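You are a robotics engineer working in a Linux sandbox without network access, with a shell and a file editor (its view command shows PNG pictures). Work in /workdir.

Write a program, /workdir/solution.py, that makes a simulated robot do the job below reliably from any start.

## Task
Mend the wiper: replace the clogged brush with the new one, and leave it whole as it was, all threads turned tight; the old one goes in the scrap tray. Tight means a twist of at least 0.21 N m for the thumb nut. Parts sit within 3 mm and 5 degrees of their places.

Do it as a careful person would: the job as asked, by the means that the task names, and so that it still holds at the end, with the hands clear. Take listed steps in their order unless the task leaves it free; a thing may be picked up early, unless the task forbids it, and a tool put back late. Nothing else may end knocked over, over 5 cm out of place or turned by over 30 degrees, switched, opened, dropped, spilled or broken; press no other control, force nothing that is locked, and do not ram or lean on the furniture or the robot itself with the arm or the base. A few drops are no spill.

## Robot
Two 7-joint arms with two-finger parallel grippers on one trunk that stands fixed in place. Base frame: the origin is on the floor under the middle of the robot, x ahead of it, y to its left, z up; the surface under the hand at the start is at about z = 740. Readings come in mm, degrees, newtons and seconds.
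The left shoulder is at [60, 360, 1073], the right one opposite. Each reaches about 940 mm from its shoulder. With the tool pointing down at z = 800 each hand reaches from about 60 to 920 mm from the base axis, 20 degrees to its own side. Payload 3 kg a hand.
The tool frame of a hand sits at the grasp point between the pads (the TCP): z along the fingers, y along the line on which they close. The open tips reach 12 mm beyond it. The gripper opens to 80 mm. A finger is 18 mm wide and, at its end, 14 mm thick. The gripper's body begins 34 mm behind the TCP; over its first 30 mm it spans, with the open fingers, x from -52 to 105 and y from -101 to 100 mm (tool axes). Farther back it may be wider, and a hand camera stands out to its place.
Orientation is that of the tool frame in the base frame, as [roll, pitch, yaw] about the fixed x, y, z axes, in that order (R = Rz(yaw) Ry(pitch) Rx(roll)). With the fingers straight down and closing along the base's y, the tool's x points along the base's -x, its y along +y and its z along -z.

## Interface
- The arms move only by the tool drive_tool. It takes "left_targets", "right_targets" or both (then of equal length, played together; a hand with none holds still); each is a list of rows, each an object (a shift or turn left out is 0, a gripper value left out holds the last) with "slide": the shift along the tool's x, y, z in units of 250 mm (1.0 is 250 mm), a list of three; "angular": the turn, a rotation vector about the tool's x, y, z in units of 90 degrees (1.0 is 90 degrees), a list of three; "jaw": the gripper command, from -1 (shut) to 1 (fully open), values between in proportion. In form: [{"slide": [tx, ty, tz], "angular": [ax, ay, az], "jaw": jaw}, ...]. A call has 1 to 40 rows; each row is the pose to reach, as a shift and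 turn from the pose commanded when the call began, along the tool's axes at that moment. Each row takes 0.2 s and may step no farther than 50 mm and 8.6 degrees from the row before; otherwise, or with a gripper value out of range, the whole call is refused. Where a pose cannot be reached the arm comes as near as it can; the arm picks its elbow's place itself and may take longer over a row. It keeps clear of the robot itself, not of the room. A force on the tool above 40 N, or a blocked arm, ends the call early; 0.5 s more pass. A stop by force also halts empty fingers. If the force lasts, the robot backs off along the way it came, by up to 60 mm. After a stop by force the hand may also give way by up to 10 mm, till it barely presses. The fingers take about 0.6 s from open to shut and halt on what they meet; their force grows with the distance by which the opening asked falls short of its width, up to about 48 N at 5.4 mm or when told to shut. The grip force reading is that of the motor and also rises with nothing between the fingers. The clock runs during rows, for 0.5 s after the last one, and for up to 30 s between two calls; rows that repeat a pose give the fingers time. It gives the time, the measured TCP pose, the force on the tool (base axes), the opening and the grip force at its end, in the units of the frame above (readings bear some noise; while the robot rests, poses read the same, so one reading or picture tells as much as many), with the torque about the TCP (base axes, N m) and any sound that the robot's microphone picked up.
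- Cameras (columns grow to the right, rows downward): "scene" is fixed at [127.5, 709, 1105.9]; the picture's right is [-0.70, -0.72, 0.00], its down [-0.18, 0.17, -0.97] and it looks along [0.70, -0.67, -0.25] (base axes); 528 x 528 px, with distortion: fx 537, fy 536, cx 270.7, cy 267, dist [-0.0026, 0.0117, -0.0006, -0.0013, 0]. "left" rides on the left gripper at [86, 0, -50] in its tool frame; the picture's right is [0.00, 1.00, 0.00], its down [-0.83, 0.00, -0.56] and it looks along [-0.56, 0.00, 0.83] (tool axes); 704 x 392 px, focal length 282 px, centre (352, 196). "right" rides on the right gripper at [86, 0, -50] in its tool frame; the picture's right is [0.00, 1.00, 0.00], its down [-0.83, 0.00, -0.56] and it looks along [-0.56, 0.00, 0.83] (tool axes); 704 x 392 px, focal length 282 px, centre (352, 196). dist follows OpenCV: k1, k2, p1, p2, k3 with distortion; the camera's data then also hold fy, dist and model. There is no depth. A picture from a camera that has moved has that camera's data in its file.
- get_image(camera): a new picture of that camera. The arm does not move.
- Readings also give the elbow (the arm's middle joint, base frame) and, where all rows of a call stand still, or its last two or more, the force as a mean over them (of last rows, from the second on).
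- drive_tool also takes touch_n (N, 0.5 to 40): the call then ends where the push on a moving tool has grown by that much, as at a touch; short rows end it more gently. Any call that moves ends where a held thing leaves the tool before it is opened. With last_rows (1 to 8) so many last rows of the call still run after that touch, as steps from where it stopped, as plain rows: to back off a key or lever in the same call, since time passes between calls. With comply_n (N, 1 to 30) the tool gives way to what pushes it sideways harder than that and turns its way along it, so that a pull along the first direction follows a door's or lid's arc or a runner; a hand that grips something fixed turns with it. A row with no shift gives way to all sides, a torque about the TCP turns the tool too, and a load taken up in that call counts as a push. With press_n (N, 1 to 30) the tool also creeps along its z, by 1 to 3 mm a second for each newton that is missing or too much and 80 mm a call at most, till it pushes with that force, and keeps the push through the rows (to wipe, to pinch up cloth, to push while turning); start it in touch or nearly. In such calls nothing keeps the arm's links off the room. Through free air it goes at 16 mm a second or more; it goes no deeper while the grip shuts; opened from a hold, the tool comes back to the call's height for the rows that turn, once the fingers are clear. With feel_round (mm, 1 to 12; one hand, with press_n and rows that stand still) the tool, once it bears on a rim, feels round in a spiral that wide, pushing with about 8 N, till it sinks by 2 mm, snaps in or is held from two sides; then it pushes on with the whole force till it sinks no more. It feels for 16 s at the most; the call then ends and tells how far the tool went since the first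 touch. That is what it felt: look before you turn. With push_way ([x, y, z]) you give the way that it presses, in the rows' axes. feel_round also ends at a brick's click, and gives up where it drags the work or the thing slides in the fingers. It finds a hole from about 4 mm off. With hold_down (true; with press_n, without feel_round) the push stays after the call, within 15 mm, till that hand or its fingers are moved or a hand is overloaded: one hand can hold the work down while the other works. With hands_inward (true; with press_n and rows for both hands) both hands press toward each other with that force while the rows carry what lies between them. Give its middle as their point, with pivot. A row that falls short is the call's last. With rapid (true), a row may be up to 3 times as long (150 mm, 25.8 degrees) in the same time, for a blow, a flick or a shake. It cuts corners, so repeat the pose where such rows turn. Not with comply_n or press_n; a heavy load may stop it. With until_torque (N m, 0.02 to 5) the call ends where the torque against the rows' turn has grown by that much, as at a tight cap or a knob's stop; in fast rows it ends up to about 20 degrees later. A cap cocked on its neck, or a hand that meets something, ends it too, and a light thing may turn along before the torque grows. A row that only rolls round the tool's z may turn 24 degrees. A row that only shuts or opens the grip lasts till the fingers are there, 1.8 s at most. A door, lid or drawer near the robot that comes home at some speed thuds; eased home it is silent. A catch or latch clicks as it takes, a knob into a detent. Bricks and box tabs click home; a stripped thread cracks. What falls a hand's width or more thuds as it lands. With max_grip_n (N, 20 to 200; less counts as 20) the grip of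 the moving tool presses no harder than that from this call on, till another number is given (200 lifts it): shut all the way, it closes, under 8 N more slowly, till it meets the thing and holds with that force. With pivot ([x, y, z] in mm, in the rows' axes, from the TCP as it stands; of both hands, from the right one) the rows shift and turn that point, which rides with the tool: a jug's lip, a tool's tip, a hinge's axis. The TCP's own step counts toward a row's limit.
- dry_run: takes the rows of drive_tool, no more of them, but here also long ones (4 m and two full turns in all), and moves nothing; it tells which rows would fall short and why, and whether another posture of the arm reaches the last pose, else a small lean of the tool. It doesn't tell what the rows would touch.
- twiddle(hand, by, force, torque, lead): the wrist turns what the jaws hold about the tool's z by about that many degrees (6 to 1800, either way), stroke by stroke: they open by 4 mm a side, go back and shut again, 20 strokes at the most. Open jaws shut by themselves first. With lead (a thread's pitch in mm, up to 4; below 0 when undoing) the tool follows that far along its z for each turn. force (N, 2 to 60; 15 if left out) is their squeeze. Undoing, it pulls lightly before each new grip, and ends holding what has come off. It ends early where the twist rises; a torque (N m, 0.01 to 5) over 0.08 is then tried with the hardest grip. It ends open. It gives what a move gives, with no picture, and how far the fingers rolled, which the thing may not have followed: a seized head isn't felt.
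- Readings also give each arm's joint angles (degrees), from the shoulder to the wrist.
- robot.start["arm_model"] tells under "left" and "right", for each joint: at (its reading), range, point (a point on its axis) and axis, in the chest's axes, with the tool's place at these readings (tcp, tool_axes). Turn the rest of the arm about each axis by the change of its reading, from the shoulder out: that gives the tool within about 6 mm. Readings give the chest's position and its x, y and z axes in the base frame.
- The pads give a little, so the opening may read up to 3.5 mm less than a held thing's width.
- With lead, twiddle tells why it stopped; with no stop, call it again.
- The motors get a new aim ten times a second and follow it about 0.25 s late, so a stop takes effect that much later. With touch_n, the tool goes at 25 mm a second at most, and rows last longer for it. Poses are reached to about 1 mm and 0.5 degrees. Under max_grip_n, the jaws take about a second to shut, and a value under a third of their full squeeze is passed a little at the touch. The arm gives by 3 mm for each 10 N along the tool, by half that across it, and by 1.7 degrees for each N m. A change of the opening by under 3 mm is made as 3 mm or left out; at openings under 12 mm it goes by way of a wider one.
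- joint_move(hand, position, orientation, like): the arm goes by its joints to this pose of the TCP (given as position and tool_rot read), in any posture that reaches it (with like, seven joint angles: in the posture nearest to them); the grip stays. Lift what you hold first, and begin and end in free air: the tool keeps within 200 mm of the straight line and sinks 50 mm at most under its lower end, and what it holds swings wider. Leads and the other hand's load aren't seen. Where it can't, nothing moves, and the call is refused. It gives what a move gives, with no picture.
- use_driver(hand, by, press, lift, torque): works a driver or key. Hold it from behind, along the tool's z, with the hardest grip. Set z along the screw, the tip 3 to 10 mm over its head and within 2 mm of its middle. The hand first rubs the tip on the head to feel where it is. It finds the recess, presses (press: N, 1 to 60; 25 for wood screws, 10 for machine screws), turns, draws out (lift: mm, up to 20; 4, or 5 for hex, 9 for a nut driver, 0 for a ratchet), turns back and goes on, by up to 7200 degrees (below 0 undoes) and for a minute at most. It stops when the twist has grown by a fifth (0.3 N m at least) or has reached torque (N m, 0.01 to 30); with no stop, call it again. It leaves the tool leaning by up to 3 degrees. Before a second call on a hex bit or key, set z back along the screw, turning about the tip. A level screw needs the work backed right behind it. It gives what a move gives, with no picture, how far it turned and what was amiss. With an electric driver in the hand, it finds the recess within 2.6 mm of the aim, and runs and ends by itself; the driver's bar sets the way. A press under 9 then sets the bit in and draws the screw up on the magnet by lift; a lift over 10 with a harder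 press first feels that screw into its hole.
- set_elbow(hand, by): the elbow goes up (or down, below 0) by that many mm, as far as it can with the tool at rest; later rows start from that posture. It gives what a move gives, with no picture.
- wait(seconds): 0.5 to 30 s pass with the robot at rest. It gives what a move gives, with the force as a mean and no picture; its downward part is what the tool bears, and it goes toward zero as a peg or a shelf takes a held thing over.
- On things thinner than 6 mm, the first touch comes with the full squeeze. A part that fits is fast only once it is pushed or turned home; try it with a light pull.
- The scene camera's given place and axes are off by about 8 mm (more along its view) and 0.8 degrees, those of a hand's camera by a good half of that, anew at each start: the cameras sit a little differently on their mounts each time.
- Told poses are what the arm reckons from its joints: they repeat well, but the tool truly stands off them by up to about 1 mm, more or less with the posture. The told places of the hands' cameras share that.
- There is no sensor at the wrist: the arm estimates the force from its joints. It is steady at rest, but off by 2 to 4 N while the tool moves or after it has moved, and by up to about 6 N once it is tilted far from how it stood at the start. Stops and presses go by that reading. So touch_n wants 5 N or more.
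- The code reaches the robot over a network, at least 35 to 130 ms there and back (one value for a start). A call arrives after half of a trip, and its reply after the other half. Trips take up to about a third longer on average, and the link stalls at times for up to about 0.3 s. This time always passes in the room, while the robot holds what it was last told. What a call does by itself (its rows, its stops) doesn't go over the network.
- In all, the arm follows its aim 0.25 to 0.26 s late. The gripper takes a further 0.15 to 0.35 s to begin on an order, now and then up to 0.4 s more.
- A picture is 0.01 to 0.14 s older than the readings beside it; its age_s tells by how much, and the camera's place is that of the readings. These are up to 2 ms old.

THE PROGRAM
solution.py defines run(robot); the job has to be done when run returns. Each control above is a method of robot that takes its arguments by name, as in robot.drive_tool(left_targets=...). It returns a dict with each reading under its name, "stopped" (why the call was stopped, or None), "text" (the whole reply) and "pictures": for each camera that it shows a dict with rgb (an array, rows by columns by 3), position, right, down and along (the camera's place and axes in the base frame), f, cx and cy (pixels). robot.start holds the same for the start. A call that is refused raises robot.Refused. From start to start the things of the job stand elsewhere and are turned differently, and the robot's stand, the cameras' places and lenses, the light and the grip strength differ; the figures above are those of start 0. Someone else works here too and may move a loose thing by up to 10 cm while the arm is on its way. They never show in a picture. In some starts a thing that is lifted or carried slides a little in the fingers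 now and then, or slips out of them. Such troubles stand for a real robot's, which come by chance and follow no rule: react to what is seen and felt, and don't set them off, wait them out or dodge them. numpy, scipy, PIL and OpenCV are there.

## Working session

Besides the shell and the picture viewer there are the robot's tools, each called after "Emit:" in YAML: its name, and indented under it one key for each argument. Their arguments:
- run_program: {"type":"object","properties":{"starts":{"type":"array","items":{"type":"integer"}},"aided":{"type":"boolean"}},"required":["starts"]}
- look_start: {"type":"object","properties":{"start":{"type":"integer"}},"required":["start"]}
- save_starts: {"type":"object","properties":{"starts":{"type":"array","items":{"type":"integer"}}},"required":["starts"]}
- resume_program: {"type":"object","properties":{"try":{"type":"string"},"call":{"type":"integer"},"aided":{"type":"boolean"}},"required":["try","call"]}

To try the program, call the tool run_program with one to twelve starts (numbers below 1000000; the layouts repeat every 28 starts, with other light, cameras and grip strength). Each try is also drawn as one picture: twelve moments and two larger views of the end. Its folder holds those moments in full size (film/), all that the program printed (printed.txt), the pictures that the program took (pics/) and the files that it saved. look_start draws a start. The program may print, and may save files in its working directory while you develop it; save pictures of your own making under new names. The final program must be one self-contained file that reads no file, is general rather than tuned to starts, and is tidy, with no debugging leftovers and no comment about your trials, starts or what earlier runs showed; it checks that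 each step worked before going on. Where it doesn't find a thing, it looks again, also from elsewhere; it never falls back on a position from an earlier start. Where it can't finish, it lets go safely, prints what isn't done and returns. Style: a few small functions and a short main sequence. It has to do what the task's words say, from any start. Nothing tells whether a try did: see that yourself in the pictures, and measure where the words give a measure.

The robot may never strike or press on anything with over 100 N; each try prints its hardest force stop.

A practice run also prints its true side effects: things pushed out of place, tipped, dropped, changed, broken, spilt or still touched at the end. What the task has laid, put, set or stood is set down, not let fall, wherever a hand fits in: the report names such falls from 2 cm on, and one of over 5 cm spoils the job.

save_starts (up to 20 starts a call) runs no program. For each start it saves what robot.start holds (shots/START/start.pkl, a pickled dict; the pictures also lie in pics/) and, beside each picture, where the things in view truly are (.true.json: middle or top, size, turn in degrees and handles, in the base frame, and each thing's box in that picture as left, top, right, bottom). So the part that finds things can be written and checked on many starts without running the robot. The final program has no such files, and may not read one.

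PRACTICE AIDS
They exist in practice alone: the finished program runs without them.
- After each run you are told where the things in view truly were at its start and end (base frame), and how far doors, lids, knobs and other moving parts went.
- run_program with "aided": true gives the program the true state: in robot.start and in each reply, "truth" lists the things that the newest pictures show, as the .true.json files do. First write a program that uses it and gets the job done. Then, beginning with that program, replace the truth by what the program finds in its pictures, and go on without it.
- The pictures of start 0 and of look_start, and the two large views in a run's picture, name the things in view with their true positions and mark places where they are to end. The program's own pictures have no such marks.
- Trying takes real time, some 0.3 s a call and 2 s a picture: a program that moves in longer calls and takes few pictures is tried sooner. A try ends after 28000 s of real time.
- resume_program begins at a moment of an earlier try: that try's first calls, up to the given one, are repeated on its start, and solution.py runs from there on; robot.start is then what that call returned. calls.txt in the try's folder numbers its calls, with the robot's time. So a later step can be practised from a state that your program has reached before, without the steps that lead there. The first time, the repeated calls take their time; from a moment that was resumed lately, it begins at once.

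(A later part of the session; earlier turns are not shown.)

View /tmp/m1.png

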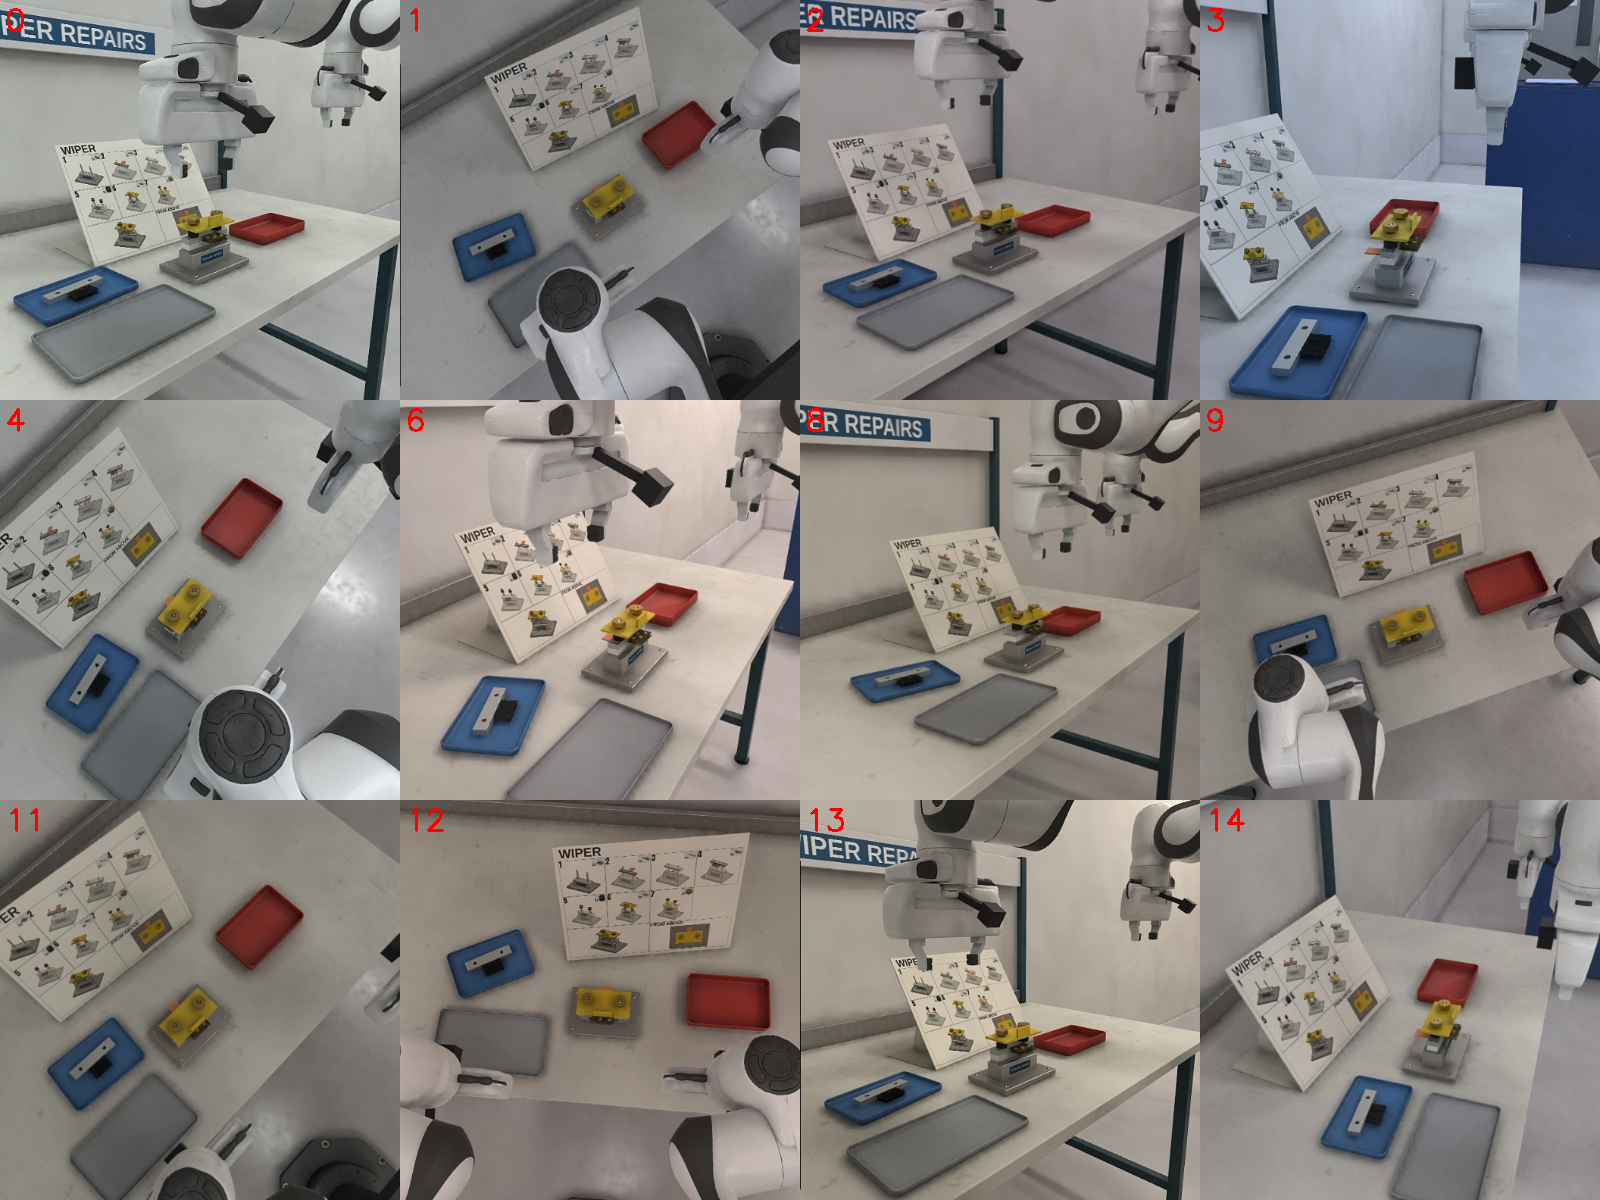

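```bash
mkdir -p /workdir/dev; cd /workdir; cat > dev/lib.py <<'E'
import numpy as np, cv2, pickle
from scipy.spatial.transform import Rotation as Rot

DOWN = np.diag([-1.0, 1.0, -1.0])
def rz(a): return Rot.from_euler('z', a, degrees=True).as_matrix()
def ry(a): return Rot.from_euler('y', a, degrees=True).as_matrix()
def rx(a): return Rot.from_euler('x', a, degrees=True).as_matrix()

class Arm:
    def __init__(s, robot, side):
        s.robot, s.side = robot, side
        s.take(robot.start); s.sync()
    def take(s, r):
        s.r = r
        s.pos = np.array(r[s.side + '_position'], float)
        s.rot = Rot.from_euler('xyz', r[s.side + '_tool_rot'], degrees=True).as_matrix()
        s.force = np.array(r[s.side + '_force'], float)
        s.torque = np.array(r[s.side + '_wrist_torque'], float)
        s.width = r[s.side + '_grip_width']
        return r
    def sync(s):
        s.cp, s.cr = s.pos.copy(), s.rot.copy()
    def rows(s, pos, rot, step=45, ang=8, jaw=None, hold=0):
        d = s.cr.T @ (np.array(pos, float) - s.cp)
        w = Rot.from_matrix(s.cr.T @ rot).as_rotvec(degrees=True)
        n = int(max(1, np.ceil(np.linalg.norm(d) / step), np.ceil(np.linalg.norm(w) / ang)))
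        out = []
        for k in list(range(1, n + 1)) + [n] * hold:
            row = dict(slide=list(d * k / n / 250), angular=list(w * k / n / 90))
            if jaw is not None: row['jaw'] = jaw / 40 - 1
            out.append(row)
        return out
    def go(s, pos=None, rot=None, step=45, ang=8, jaw=None, hold=0, **kw):
        pos = s.cp if pos is None else np.array(pos, float)
        rot = s.cr if rot is None else rot
        r = s.take(s.robot.drive_tool(**{s.side + '_targets': s.rows(pos, rot, step, ang, jaw, hold)}, **kw))
        if r['stopped'] or kw.get('press_n') or kw.get('comply_n'): s.sync()
        else: s.cp, s.cr = pos.copy(), rot.copy()
        print('go', np.round(pos, 1), '->', s.pos, r[s.side + '_tool_rot'], 'F', s.force, 'T', s.torque, 'w', s.width, r[s.side+'_gripper_force'], 't', r['time_s'], r['stopped'])
        return r
    def look(s, name=None):
        r = s.robot.get_image(camera=s.side)
        p = r['pictures'][s.side]
        if name:
            pickle.dump(dict(pic=p, pos=s.pos, rot=s.rot, truth=r.get('truth'), width=s.width), open(name + '.pkl', 'wb'))
        return p
    def aim(s, target, dist, rot):
        along = rot @ np.array([-0.563, 0, 0.8265])
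        cam = np.array(target, float) - along * dist
        return s.go(cam - rot @ np.array([86, 0, -50.]), rot)
E
cat dev/lib.py > solution.py; cat >> solution.py <<'E'
def run(robot):
    L = Arm(robot, 'left')
    r = L.go([640, 100, 1000], DOWN)
    print(r.keys()); print(r['text']); print(list(r['pictures']))
    L.look('a0')
    L.go([745, 100, 930], DOWN); L.look('a1')
    L.go([730, 100, 890], DOWN); L.look('a2')
    L.go([700, 100, 960], DOWN)
    L.aim([745, 100, 830], 190, ry(-35) @ DOWN); L.look('a3')
    L.go([700, 100, 980], ry(-20) @ DOWN); L.look('a4')
    L.go([780, 100, 1000], ry(-20) @ DOWN); L.look('a5')
    L.go([780, 180, 1000], ry(-20) @ DOWN); L.look('a6')
    L.go([700, 100, 1000], DOWN)
    L.aim([745, 100, 850], 190, ry(25) @ DOWN); L.look('a7')
    L.go([720, 200, 1000], DOWN)
    L.aim([745, 100, 830], 200, rz(-80) @ ry(-25) @ DOWN); L.look('a8')
    L.go([720, 300, 1000], DOWN)
    L.go([790, 374, 830], DOWN); L.look('a9')
    L.go([790, 374, 900], DOWN); L.look('a10')
E
```

```text
(no output)
```

Emit:
run_program:
  starts: [0]
  aided: true

```text
start 0: the program ran to its end; ended at 25 s after 26 calls; force stops 0; side effects: none; picture: runs/003_start0/film.png
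truly, at the start (base frame, mm): orange flap bar middle [766.0, 100.0, 794.0], turned -90.0 degrees; spacer bar middle [745.0, 100.0, 804.0], turned -90.0 degrees; brush middle [812.0, 374.0, 750.0], turned -83.0 degrees; spacer sleeve middle [745.0, 136.0, 832.0], turned -90.0 degrees; spacer sleeve middle [745.0, 64.0, 832.0], turned -90.0 degrees; finger guard middle [742.0, 100.0, 855.0], turned -90.0 degrees; thumb nut middle [745.0, 136.0, 855.0], turned -90.0 degrees; thumb nut middle [745.0, 64.0, 855.0], turned -90.0 degrees; clogged brush middle [729.0, 100.0, 816.0], turned -90.0 degrees; scrap top [795.0, -200.0, 744.0], turned -90.0 degrees; parts tray middle [650.0, 370.0, 746.0], turned -90.0 degrees; scrap tray middle [795.0, -200.0, 755.0], turned -90.0 degrees; wiper block middle [745.0, 100.0, 802.0], turned -90.0 degrees; spares tray middle [814.0, 374.0, 747.0], turned -86.0 degrees
truly, at the end (base frame, mm): orange flap bar middle [766.0, 100.0, 794.0], turned -90.0 degrees; spacer bar middle [745.0, 100.0, 804.0], turned -90.0 degrees; brush middle [812.0, 374.0, 750.0], turned -83.0 degrees; spacer sleeve middle [745.0, 136.0, 832.0], turned -90.0 degrees; spacer sleeve middle [745.0, 64.0, 832.0], turned -90.0 degrees; finger guard middle [742.0, 100.0, 855.0], turned -90.0 degrees; thumb nut middle [745.0, 136.0, 855.0], turned -90.0 degrees; thumb nut middle [745.0, 64.0, 855.0], turned -90.0 degrees; clogged brush middle [729.0, 100.0, 816.0], turned -90.0 degrees; scrap top [795.0, -200.0, 744.0], turned -90.0 degrees; spares tray middle [814.0, 374.0, 747.0], turned -86.0 degrees; parts tray middle [650.0, 370.0, 746.0], turned -90.0 degrees; wiper block middle [745.0, 100.0, 802.0], turned -90.0 degrees; scrap tray middle [795.0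, -200.0, 755.0], turned -90.0 degrees; leaflet middle [1006.0, 77.0, 873.0], turned -89.0 degrees
, -1.5, -0.7]
left_wrist_torque: [0.16, -0.08, 0.07]
left_grip_width: 80.0
left_gripper_force: 0.0
left_joint angles: [13.5, 19.2, 11.7, 103.8, -4.7, 57.6, 27.2]
left_elbow: [231.1, 301.8, 1345.0]
right_position: [625.4, -235.0, 1059.9]
right_tool_rot: [-180.0, 0.1, -180.0]
right_force: [-2.1, -0.1, 3.3]
right_wrist_torque: [-0.04, -0.15, -0.05]
right_grip_width: 80.0
right_gripper_force: 0.1
right_joint angles: [7.8, 5.9, 4.8, 112.8, -0.5, 61.2, 12.9]
right_elbow: [171.9, -338.1, 1378.9]
left joints allow a turn about the tool's z of: [260.0, -100.0]
chest position: [-0.2, 0.2, 1072.9]
chest axes: [[1.0, -0.0001, 0.0002], [0.0001, 1.0, -0.0002], [-0.0002, 0.0002, 1.0]]
[]
go [745. 100. 930.] -> [745.1 100.3 930.8] [180.0, -0.2, -180.0] F [-0.2 -2.4  0.1] T [0.26 0.02 0.03] w 80.0 0.0 t 3.0 None
go [730. 100. 890.] -> [730.2 100.  890.1] [-180.0, 0.0, -180.0] F [-0.2 -0.7 -2. ] T [ 0.09 -0.02  0.04] w 80.0 0.0 t 4.0 None
go [700. 100. 960.] -> [699.9 100.3 960.8] [-180.0, 0.1, -180.0] F [-0.2 -1.9 -0.8] T [ 0.2   0.02 -0.08] w 80.0 0.0 t 5.2 None
go [666.4 100.  905.7] -> [666.   99.6 905.9] [-179.8, 35.2, 180.0] F [-0.5 -3.  -0.6] T [0.21 0.04 0.25] w 80.0 0.1 t 6.9 None
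go [700. 100. 980.] -> [699.4  99.7 980.3] [-179.8, 19.9, 179.8] F [-0.8 -2.9 -0.2] T [ 0.21 -0.04  0.11] w 80.0 0.1 t 8.0 None
go [ 780.  100. 1000.] -> [ 779.6  100.4 1000. ] [-179.8, 19.9, 179.9] F [-1.3 -1.9  0.3] T [ 0.07 -0.05  0.15] w 80.0 0.1 t 9.1 None
go [ 780.  180. 1000.] -> [779.7 179.7 999.6] [-179.6, 20.1, 179.9] F [-1.  -3.  -1.1] T [ 0.24 -0.16  0.16] w 80.0 0.1 t 10.1 None
go [ 700.  100. 1000.] -> [ 700.   100.4 1000.5] [179.9, 0.3, 179.9] F [ 0.7 -1.2 -1.2] T [0.06 0.06 0.05] w 80.0 0.0 t 11.5 None
go [771.2 100.  955.9] -> [748.4 100.2 969.5] [179.9, -17.0, 179.9] F [-0.2 -1.   0. ] T [ 0.04  0.01 -0.03] w 80.0 0.1 t 13.0 None
go [ 720.  200. 1000.] -> [ 692.8  199.2 1006.5] [-180.0, 7.9, 179.9] F [-0.3 -1.9 -2.7] T [ 0.1  -0.11  0.05] w 80.0 0.0 t 15.6 None
go [732.4 171.7 923.3] -> [714.8 171.7 931.7] [171.3, 26.0, 96.4] F [-0.2 -2.2  0.2] T [0.1  0.04 0.16] w 80.0 0.1 t 19.1 None
go [ 720.  300. 1000.] -> [ 691.   300.2 1006. ] [-180.0, 7.9, -179.8] F [-0.6 -2.4 -1.2] T [ 0.13 -0.14  0.03] w 80.0 0.1 t 22.0 None
go [790. 374. 830.] -> [784.4 373.4 847.7] [-180.0, 7.8, -180.0] F [-1.7 -2.4 -0.1] T [ 0.22 -0.18  0.17] w 80.0 0.0 t 23.5 None
go [790. 374. 900.] -> [774.6 374.  917.2] [180.0, 8.0, -179.9] F [-1.6 -2.8 -1.4] T [ 0.25 -0.26  0.13] w 80.0 0.1 t 24.7 None
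```

```bash
cd /workdir; ls -R runs/003_start0 | head -80; cat runs/003_start0/printed.txt | head -30; cat runs/003_start0/calls.txt | cut -c1-200 | head
```

```text
runs/003_start0:
a0.pkl
a1.pkl
a10.pkl
a2.pkl
a3.pkl
a4.pkl
a5.pkl
a6.pkl
a7.pkl
a8.pkl
a9.pkl
calls.txt
film
film.png
pics
printed.txt
solution.py

runs/003_start0/film:
00_0s.png
01_0s.png
02_5s.png
03_5s.png
04_11s.png
05_11s.png
06_19s.png
07_19s.png
08_25s.png
09_25s.png
10_25s.png
11_25s.png

runs/003_start0/pics:
000_left.json
000_left.png
000_right.json
000_right.png
000_scene.json
000_scene.png
002_left.json
002_left.png
004_left.json
004_left.png
006_left.json
006_left.png
010_left.json
010_left.png
012_left.json
012_left.png
014_left.json
014_left.png
016_left.json
016_left.png
020_left.json
020_left.png
024_left.json
024_left.png
027_left.json
027_left.png
030_left.json
030_left.png
go [ 640.  100. 1000.] -> [ 639.5  100.5 1000.6] [179.8, -0.1, -179.9] F [-1.  -1.5 -0.7] T [ 0.16 -0.08  0.07] w 80.0 0.0 t 1.8 None
dict_keys(['stopped', 'text', 'time_s', 'left_position', 'left_tool_rot', 'left_force', 'left_wrist_torque', 'left_grip_width', 'left_gripper_force', 'left_joint angles', 'left_elbow', 'right_position', 'right_tool_rot', 'right_force', 'right_wrist_torque', 'right_grip_width', 'right_gripper_force', 'right_joint angles', 'right_elbow', "left joints allow a turn about the tool's z of", 'chest position', 'chest axes', 'truth', 'pictures'])
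time_s: 1.8
left_position: [639.5, 100.5, 1000.6]
left_tool_rot: [179.8, -0.1, -179.9]
left_force: [-1.0, -1.5, -0.7]
left_wrist_torque: [0.16, -0.08, 0.07]
left_grip_width: 80.0
left_gripper_force: 0.0
left_joint angles: [13.5, 19.2, 11.7, 103.8, -4.7, 57.6, 27.2]
left_elbow: [231.1, 301.8, 1345.0]
right_position: [625.4, -235.0, 1059.9]
right_tool_rot: [-180.0, 0.1, -180.0]
right_force: [-2.1, -0.1, 3.3]
right_wrist_torque: [-0.04, -0.15, -0.05]
right_grip_width: 80.0
right_gripper_force: 0.1
right_joint angles: [7.8, 5.9, 4.8, 112.8, -0.5, 61.2, 12.9]
right_elbow: [171.9, -338.1, 1378.9]
left joints allow a turn about the tool's z of: [260.0, -100.0]
chest position: [-0.2, 0.2, 1072.9]
chest axes: [[1.0, -0.0001, 0.0002], [0.0001, 1.0, -0.0002], [-0.0002, 0.0002, 1.0]]
[]
go [745. 100. 930.] -> [745.1 100.3 930.8] [180.0, -0.2, -180.0] F [-0.2 -2.4  0.1] T [0.26 0.02 0.03] w 80.0 0.0 t 3.0 None
go [730. 100. 890.] -> [730.2 100.  890.1] [-180.0, 0.0, -180.0] F [-0.2 -0.7 -2. ] T [ 0.09 -0.02  0.04] w 80.0 0.0 t 4.0 None
go [700. 100. 960.] -> [699.9 100.3 960.8] [-180.0, 0.1, -180.0] F [-0.2 -1.9 -0.8] T [ 0.2   0.02 -0.08] w 80.0 0.0 t 5.2 None
go [666.4 100.  905.7] -> [666.   99.6 905.9] [-179.8, 35.2, 180.0] F [-0.5 -3.  -0.6] T [0.21 0.04 0.25] w 80.0 0.1 t 6.9 None
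go [700. 100. 980.] -> [699.4  99.7 980.3] [-179.8, 19.9, 179.8] F [-0.8 -2.9 -0.2] T [ 0.21 -0.04  0.11] w 80.0 0.1 t 8.0 None
go [ 780.  100. 1000.] -> [ 779.6  100.4 1000. ] [-179.8, 19.9, 179.9] F [-1.3 -1.9  0.3] T [ 0.07 -0.05  0.15] w 80.0 0.1 t 9.1 None
go [ 780.  180. 1000.] -> [779.7 179.7 999.6] [-179.6, 20.1, 179.9] F [-1.  -3.  -1.1] T [ 0.24 -0.16  0.16] w 80.0 0.1 t 10.1 None
1 1.8 s drive_tool
2 1.8 s get_image
3 3.0 s drive_tool
4 3.1 s get_image
5 4.0 s drive_tool
6 4.1 s get_image
7 5.2 s drive_tool
8 6.9 s drive_tool
9 7.0 s get_image
10 8.0 s drive_tool
```

View /workdir/runs/003_start0/film.png

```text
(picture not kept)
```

```bash
cd /workdir; cat > dev/mont.py <<'E'
import sys,cv2,numpy as np
# usage: mont.py out scale cols files...
out,sc,cols=sys.argv[1],float(sys.argv[2]),int(sys.argv[3])
ims=[]
for f in sys.argv[4:]:
    im=cv2.imread(f)
    if 'scene' not in f and 'film' not in f and im.shape[:2]==(392,704): im=im[::-1,::-1]
    im=cv2.resize(im,None,fx=sc,fy=sc,interpolation=cv2.INTER_CUBIC)
    cv2.putText(im,f.split('/')[-1],(5,18),0,0.6,(0,0,255),2); ims.append(im)
H=max(i.shape[0] for i in ims);W=max(i.shape[1] for i in ims)
ims=[cv2.copyMakeBorder(i,0,H-i.shape[0],0,W-i.shape[1],0) for i in ims]
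while len(ims)%cols: ims.append(np.zeros_like(ims[0]))
cv2.imwrite(out,np.vstack([np.hstack(ims[i:i+cols]) for i in range(0,len(ims),cols)]))
E
P=runs/003_start0/pics; python3 dev/mont.py /tmp/a.png 1.3 2 $P/004_left.png $P/006_left.png $P/010_left.png $P/020_left.png $P/024_left.png $P/027_left.png;  python3 dev/mont.py /tmp/b.png 2 1 $P/014_left.png $P/016_left.png
```

```text
(no output)
```

View /tmp/a.png

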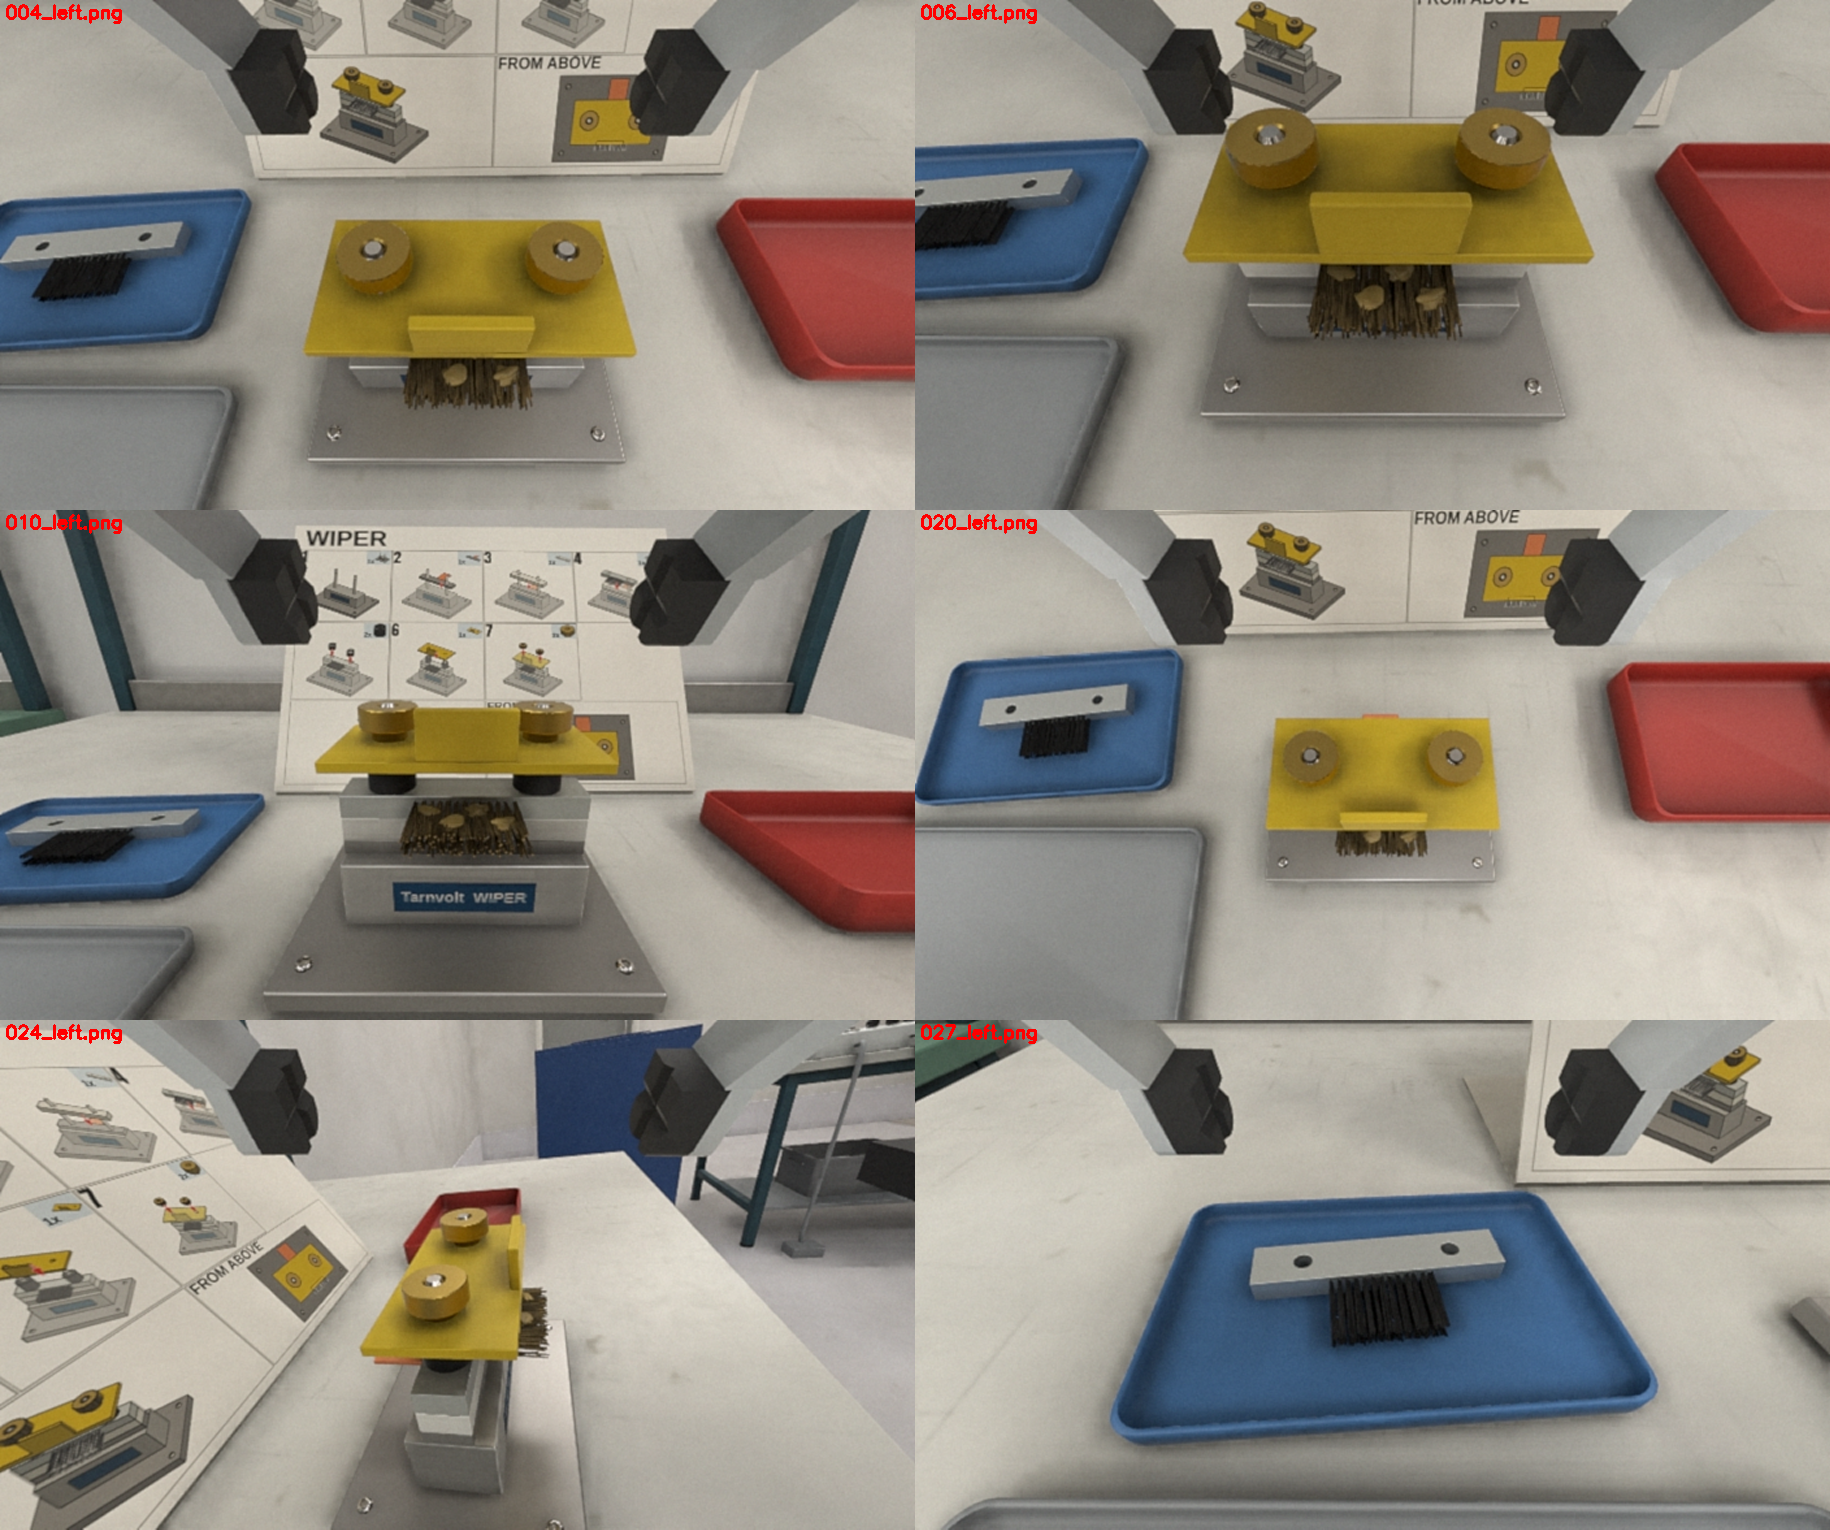

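View /tmp/b.png

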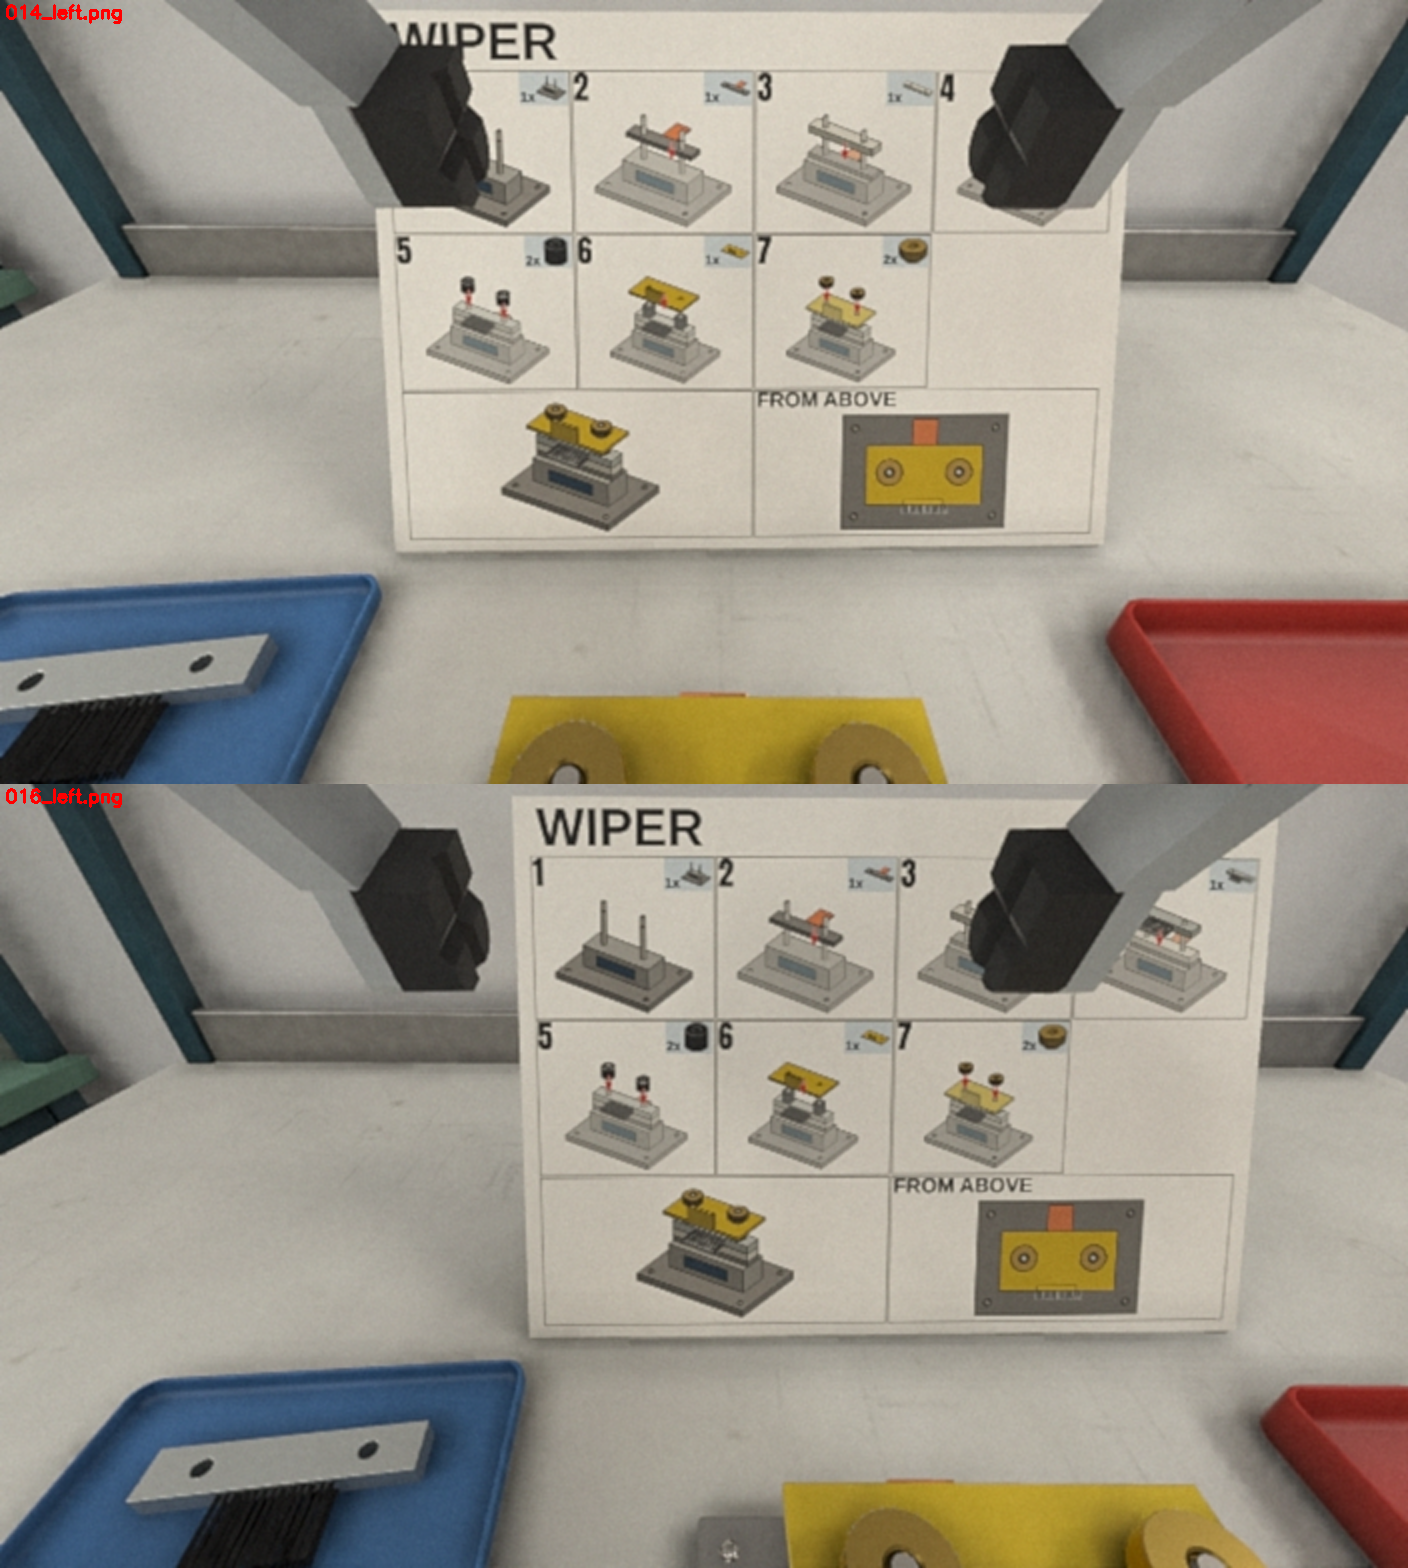

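```bash
cd /workdir; python3 - <<'E'
import re
s=open('dev/lib.py').read()
s=s.replace("""        if r['stopped'] or kw.get('press_n') or kw.get('comply_n'): s.sync()
        else: s.cp, s.cr = pos.copy(), rot.copy()
""","""        if r['stopped'] or kw.get('press_n') or kw.get('comply_n') or np.linalg.norm(s.pos-pos)>6: s.sync()
        else: s.cp, s.cr = pos.copy(), rot.copy()
        s.extra(r)
""")
s+='''    def extra(s, r):
        for l in r['text'].split('\\n'):
            if not l.startswith(('left_', 'right_', 'chest', 'time_s', 'left joints', 'right joints')): print('   >>', l)
    def call(s, name, **kw):
        r = s.take(getattr(s.robot, name)(**kw)); s.sync(); s.extra(r)
        print(name, kw, '->', s.pos, r[s.side + '_tool_rot'], 'F', s.force, 'T', s.torque, 'w', s.width, r[s.side+'_gripper_force'], 't', r['time_s'], r['stopped'])
        return r
    def truth(s, *names):
        r = s.robot.get_image(camera=s.side)
        T = r['truth']
        T = T['things'] if isinstance(T, dict) else T
        for t in T:
            if any(n in t['name'] for n in names): print('   TRUE', {k: v for k, v in t.items() if k not in ('box',)})
        return T
'''
open('dev/lib.py','w').write(s)
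E
cat dev/lib.py > solution.py; cat >> solution.py <<'E'
def run(robot):
    L = Arm(robot, 'left')
    L.go([745, 136, 920], DOWN, jaw=44)
    L.go([745, 136, 862], DOWN, step=20, hold=2)
    L.truth('nut')
    L.call('twiddle', hand='left', by=-90, force=30, torque=0.6, lead=-1.25)
    L.truth('nut')
    L.call('twiddle', hand='left', by=-360, force=15, lead=-1.25)
    L.truth('nut')
    L.call('twiddle', hand='left', by=-720, force=15, lead=-1.25)
    L.truth('nut')
E
```

```text
(no output)
```

Emit:
run_program:
  starts: [0]
  aided: true

```text
start 0: the program ran to its end; ended at 73 s after 9 calls; force stops 0; side effects: none; picture: runs/004_start0/film.png
truly, at the start (base frame, mm): orange flap bar middle [766.0, 100.0, 794.0], turned -90.0 degrees; spacer bar middle [745.0, 100.0, 804.0], turned -90.0 degrees; brush middle [812.0, 374.0, 750.0], turned -83.0 degrees; spacer sleeve middle [745.0, 136.0, 832.0], turned -90.0 degrees; spacer sleeve middle [745.0, 64.0, 832.0], turned -90.0 degrees; finger guard middle [742.0, 100.0, 855.0], turned -90.0 degrees; thumb nut middle [745.0, 136.0, 855.0], turned -90.0 degrees; thumb nut middle [745.0, 64.0, 855.0], turned -90.0 degrees; clogged brush middle [729.0, 100.0, 816.0], turned -90.0 degrees; scrap top [795.0, -200.0, 744.0], turned -90.0 degrees; parts tray middle [650.0, 370.0, 746.0], turned -90.0 degrees; scrap tray middle [795.0, -200.0, 755.0], turned -90.0 degrees; wiper block middle [745.0, 100.0, 802.0], turned -90.0 degrees; spares tray middle [814.0, 374.0, 747.0], turned -86.0 degrees
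truly, at the end (base frame, mm): orange flap bar middle [734.0, 101.0, 794.0], turned -90.0 degrees; spacer bar middle [713.0, 101.0, 804.0], turned -90.0 degrees; brush middle [812.0, 374.0, 750.0], turned -83.0 degrees; spacer sleeve middle [713.0, 137.0, 832.0], turned -90.0 degrees; spacer sleeve middle [713.0, 65.0, 832.0], turned -90.0 degrees; finger guard middle [710.0, 100.0, 855.0], turned -90.0 degrees; thumb nut middle [713.0, 137.0, 855.0], turned 22.0 degrees; thumb nut middle [713.0, 65.0, 855.0], turned -91.0 degrees; clogged brush middle [697.0, 101.0, 816.0], turned -90.0 degrees; scrap top [795.0, -200.0, 744.0], turned -90.0 degrees; wiper block middle [713.0, 101.0, 802.0], turned -90.0 degrees; leaflet middle [1006.0, 77.0, 873.0], turned -89.0 degrees; spares tray middle [814.0, 374.0, 747.0], turned -86.0 degrees; parts tray middle [650.0, 370.0, 746.0], turned -90.0 degrees; scrap tray middle [795.0, -200.0, 755.0], turned -90.0 degrees
go [745. 136. 920.] -> [744.1 136.5 920. ] [179.9, -0.1, -180.0] F [-1.  -2.  -0.8] T [ 0.17 -0.13 -0.09] w 44.2 0.0 t 2.0 None
go [745. 136. 862.] -> [744.6 136.  862.1] [180.0, 0.0, -180.0] F [-1.  -1.9  0. ] T [ 0.17 -0.12 -0.01] w 44.2 0.1 t 3.5 None
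   TRUE {'name': 'thumb nut', 'centre': [745.0, 136.0, 855.0], 'size': [28.0, 28.0, 16.0], 'yaw': -90.0, 'tilt': 0, 'foot_top_z': [847.0, 863.0]}
   TRUE {'name': 'thumb nut', 'centre': [745.0, 64.0, 855.0], 'size': [28.0, 28.0, 16.0], 'yaw': -90.0, 'tilt': 0, 'foot_top_z': [847.0, 863.0]}
   >> fingers rolled: -90.0
   >> strokes: 2
twiddle {'hand': 'left', 'by': -90, 'force': 30, 'torque': 0.6, 'lead': -1.25} -> [744.9 135.3 862.3] [-179.9, 0.0, -90.0] F [-0.9 -2.3 -0.5] T [ 0.18 -0.11 -0.01] w 42.2 0.2 t 11.7 None
   TRUE {'name': 'thumb nut', 'centre': [745.0, 136.0, 855.0], 'size': [28.0, 28.0, 16.0], 'yaw': 0.0, 'tilt': 0, 'foot_top_z': [847.0, 863.0]}
   TRUE {'name': 'thumb nut', 'centre': [745.0, 64.0, 855.0], 'size': [28.0, 28.0, 16.0], 'yaw': -90.0, 'tilt': 0, 'foot_top_z': [847.0, 863.0]}
   >> fingers rolled: -21.0
   >> strokes: 1
   >> stopped: the grip shut on nothing
twiddle {'hand': 'left', 'by': -360, 'force': 15, 'lead': -1.25} -> [744.7 135.7 875.7] [-179.6, -0.1, 109.1] F [ 1.5 -0.9 -0.4] T [0.08 0.21 0.01] w 0.0 22.7 t 70.6 the grip shut on nothing
   TRUE {'name': 'thumb nut', 'centre': [713.0, 137.0, 855.0], 'size': [28.0, 28.0, 16.0], 'yaw': 22.0, 'tilt': 0, 'foot_top_z': [847.0, 863.0]}
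   TRUE {'name': 'thumb nut', 'centre': [713.0, 65.0, 855.0], 'size': [28.0, 28.0, 16.0], 'yaw': -91.0, 'tilt': 0, 'foot_top_z': [847.0, 863.0]}
   >> fingers rolled: 0.0
   >> strokes: 0
   >> stopped: the jaws are shut, and hold nothing
twiddle {'hand': 'left', 'by': -720, 'force': 15, 'lead': -1.25} -> [744.7 135.7 875.7] [-179.6, -0.1, 109.1] F [ 1.5 -0.9 -0.4] T [0.09 0.19 0.01] w 0.0 22.7 t 72.7 the jaws are shut, and hold nothing
   TRUE {'name': 'thumb nut', 'centre': [713.0, 137.0, 855.0], 'size': [28.0, 28.0, 16.0], 'yaw': 22.0, 'tilt': 0, 'foot_top_z': [847.0, 863.0]}
   TRUE {'name': 'thumb nut', 'centre': [713.0, 65.0, 855.0], 'size': [28.0, 28.0, 16.0], 'yaw': -91.0, 'tilt': 0, 'foot_top_z': [847.0, 863.0]}
```

```bash
cd /workdir; cat runs/$(ls runs | tail -1)/printed.txt
```

```text
go [745. 136. 920.] -> [744.1 136.5 920. ] [179.9, -0.1, -180.0] F [-1.  -2.  -0.8] T [ 0.17 -0.13 -0.09] w 44.2 0.0 t 2.0 None
go [745. 136. 862.] -> [744.6 136.  862.1] [180.0, 0.0, -180.0] F [-1.  -1.9  0. ] T [ 0.17 -0.12 -0.01] w 44.2 0.1 t 3.5 None
   TRUE {'name': 'thumb nut', 'centre': [745.0, 136.0, 855.0], 'size': [28.0, 28.0, 16.0], 'yaw': -90.0, 'tilt': 0, 'foot_top_z': [847.0, 863.0]}
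   TRUE {'name': 'thumb nut', 'centre': [745.0, 64.0, 855.0], 'size': [28.0, 28.0, 16.0], 'yaw': -90.0, 'tilt': 0, 'foot_top_z': [847.0, 863.0]}
   >> fingers rolled: -90.0
   >> strokes: 2
twiddle {'hand': 'left', 'by': -90, 'force': 30, 'torque': 0.6, 'lead': -1.25} -> [744.9 135.3 862.3] [-179.9, 0.0, -90.0] F [-0.9 -2.3 -0.5] T [ 0.18 -0.11 -0.01] w 42.2 0.2 t 11.7 None
   TRUE {'name': 'thumb nut', 'centre': [745.0, 136.0, 855.0], 'size': [28.0, 28.0, 16.0], 'yaw': 0.0, 'tilt': 0, 'foot_top_z': [847.0, 863.0]}
   TRUE {'name': 'thumb nut', 'centre': [745.0, 64.0, 855.0], 'size': [28.0, 28.0, 16.0], 'yaw': -90.0, 'tilt': 0, 'foot_top_z': [847.0, 863.0]}
   >> fingers rolled: -21.0
   >> strokes: 1
   >> stopped: the grip shut on nothing
twiddle {'hand': 'left', 'by': -360, 'force': 15, 'lead': -1.25} -> [744.7 135.7 875.7] [-179.6, -0.1, 109.1] F [ 1.5 -0.9 -0.4] T [0.08 0.21 0.01] w 0.0 22.7 t 70.6 the grip shut on nothing
   TRUE {'name': 'thumb nut', 'centre': [713.0, 137.0, 855.0], 'size': [28.0, 28.0, 16.0], 'yaw': 22.0, 'tilt': 0, 'foot_top_z': [847.0, 863.0]}
   TRUE {'name': 'thumb nut', 'centre': [713.0, 65.0, 855.0], 'size': [28.0, 28.0, 16.0], 'yaw': -91.0, 'tilt': 0, 'foot_top_z': [847.0, 863.0]}
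   >> fingers rolled: 0.0
   >> strokes: 0
   >> stopped: the jaws are shut, and hold nothing
twiddle {'hand': 'left', 'by': -720, 'force': 15, 'lead': -1.25} -> [744.7 135.7 875.7] [-179.6, -0.1, 109.1] F [ 1.5 -0.9 -0.4] T [0.09 0.19 0.01] w 0.0 22.7 t 72.7 the jaws are shut, and hold nothing
   TRUE {'name': 'thumb nut', 'centre': [713.0, 137.0, 855.0], 'size': [28.0, 28.0, 16.0], 'yaw': 22.0, 'tilt': 0, 'foot_top_z': [847.0, 863.0]}
   TRUE {'name': 'thumb nut', 'centre': [713.0, 65.0, 855.0], 'size': [28.0, 28.0, 16.0], 'yaw': -91.0, 'tilt': 0, 'foot_top_z': [847.0, 863.0]}
```

View /workdir/runs/004_start0/film.png

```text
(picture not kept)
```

```bash
cd /workdir; P=runs/004_start0/pics; ls $P runs/004_start0/film;  python3 dev/mont.py /tmp/a.png 1.2 2 $P/003_left.png $P/005_left.png $P/007_left.png
```

```text
runs/004_start0/film:
00_0s.png
01_0s.png
02_12s.png
03_12s.png
04_12s.png
05_12s.png
06_71s.png
07_71s.png
08_71s.png
09_71s.png
10_73s.png
11_73s.png

runs/004_start0/pics:
000_left.json
000_left.png
000_right.json
000_right.png
000_scene.json
000_scene.png
003_left.json
003_left.png
006_left.json
006_left.png
009_left.json
009_left.png
011_left.json
011_left.png[ WARN:0@0.022] global loadsave.cpp:275 findDecoder imread_('runs/004_start0/pics/005_left.png'): can't open/read file: check file path/integrity
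Traceback (most recent call last):
  File "/workdir/dev/mont.py", line 7, in <module>
    if 'scene' not in f and 'film' not in f and im.shape[:2]==(392,704): im=im[::-1,::-1]
                                                ^^^^^^^^
AttributeError: 'NoneType' object has no attribute 'shape'
```

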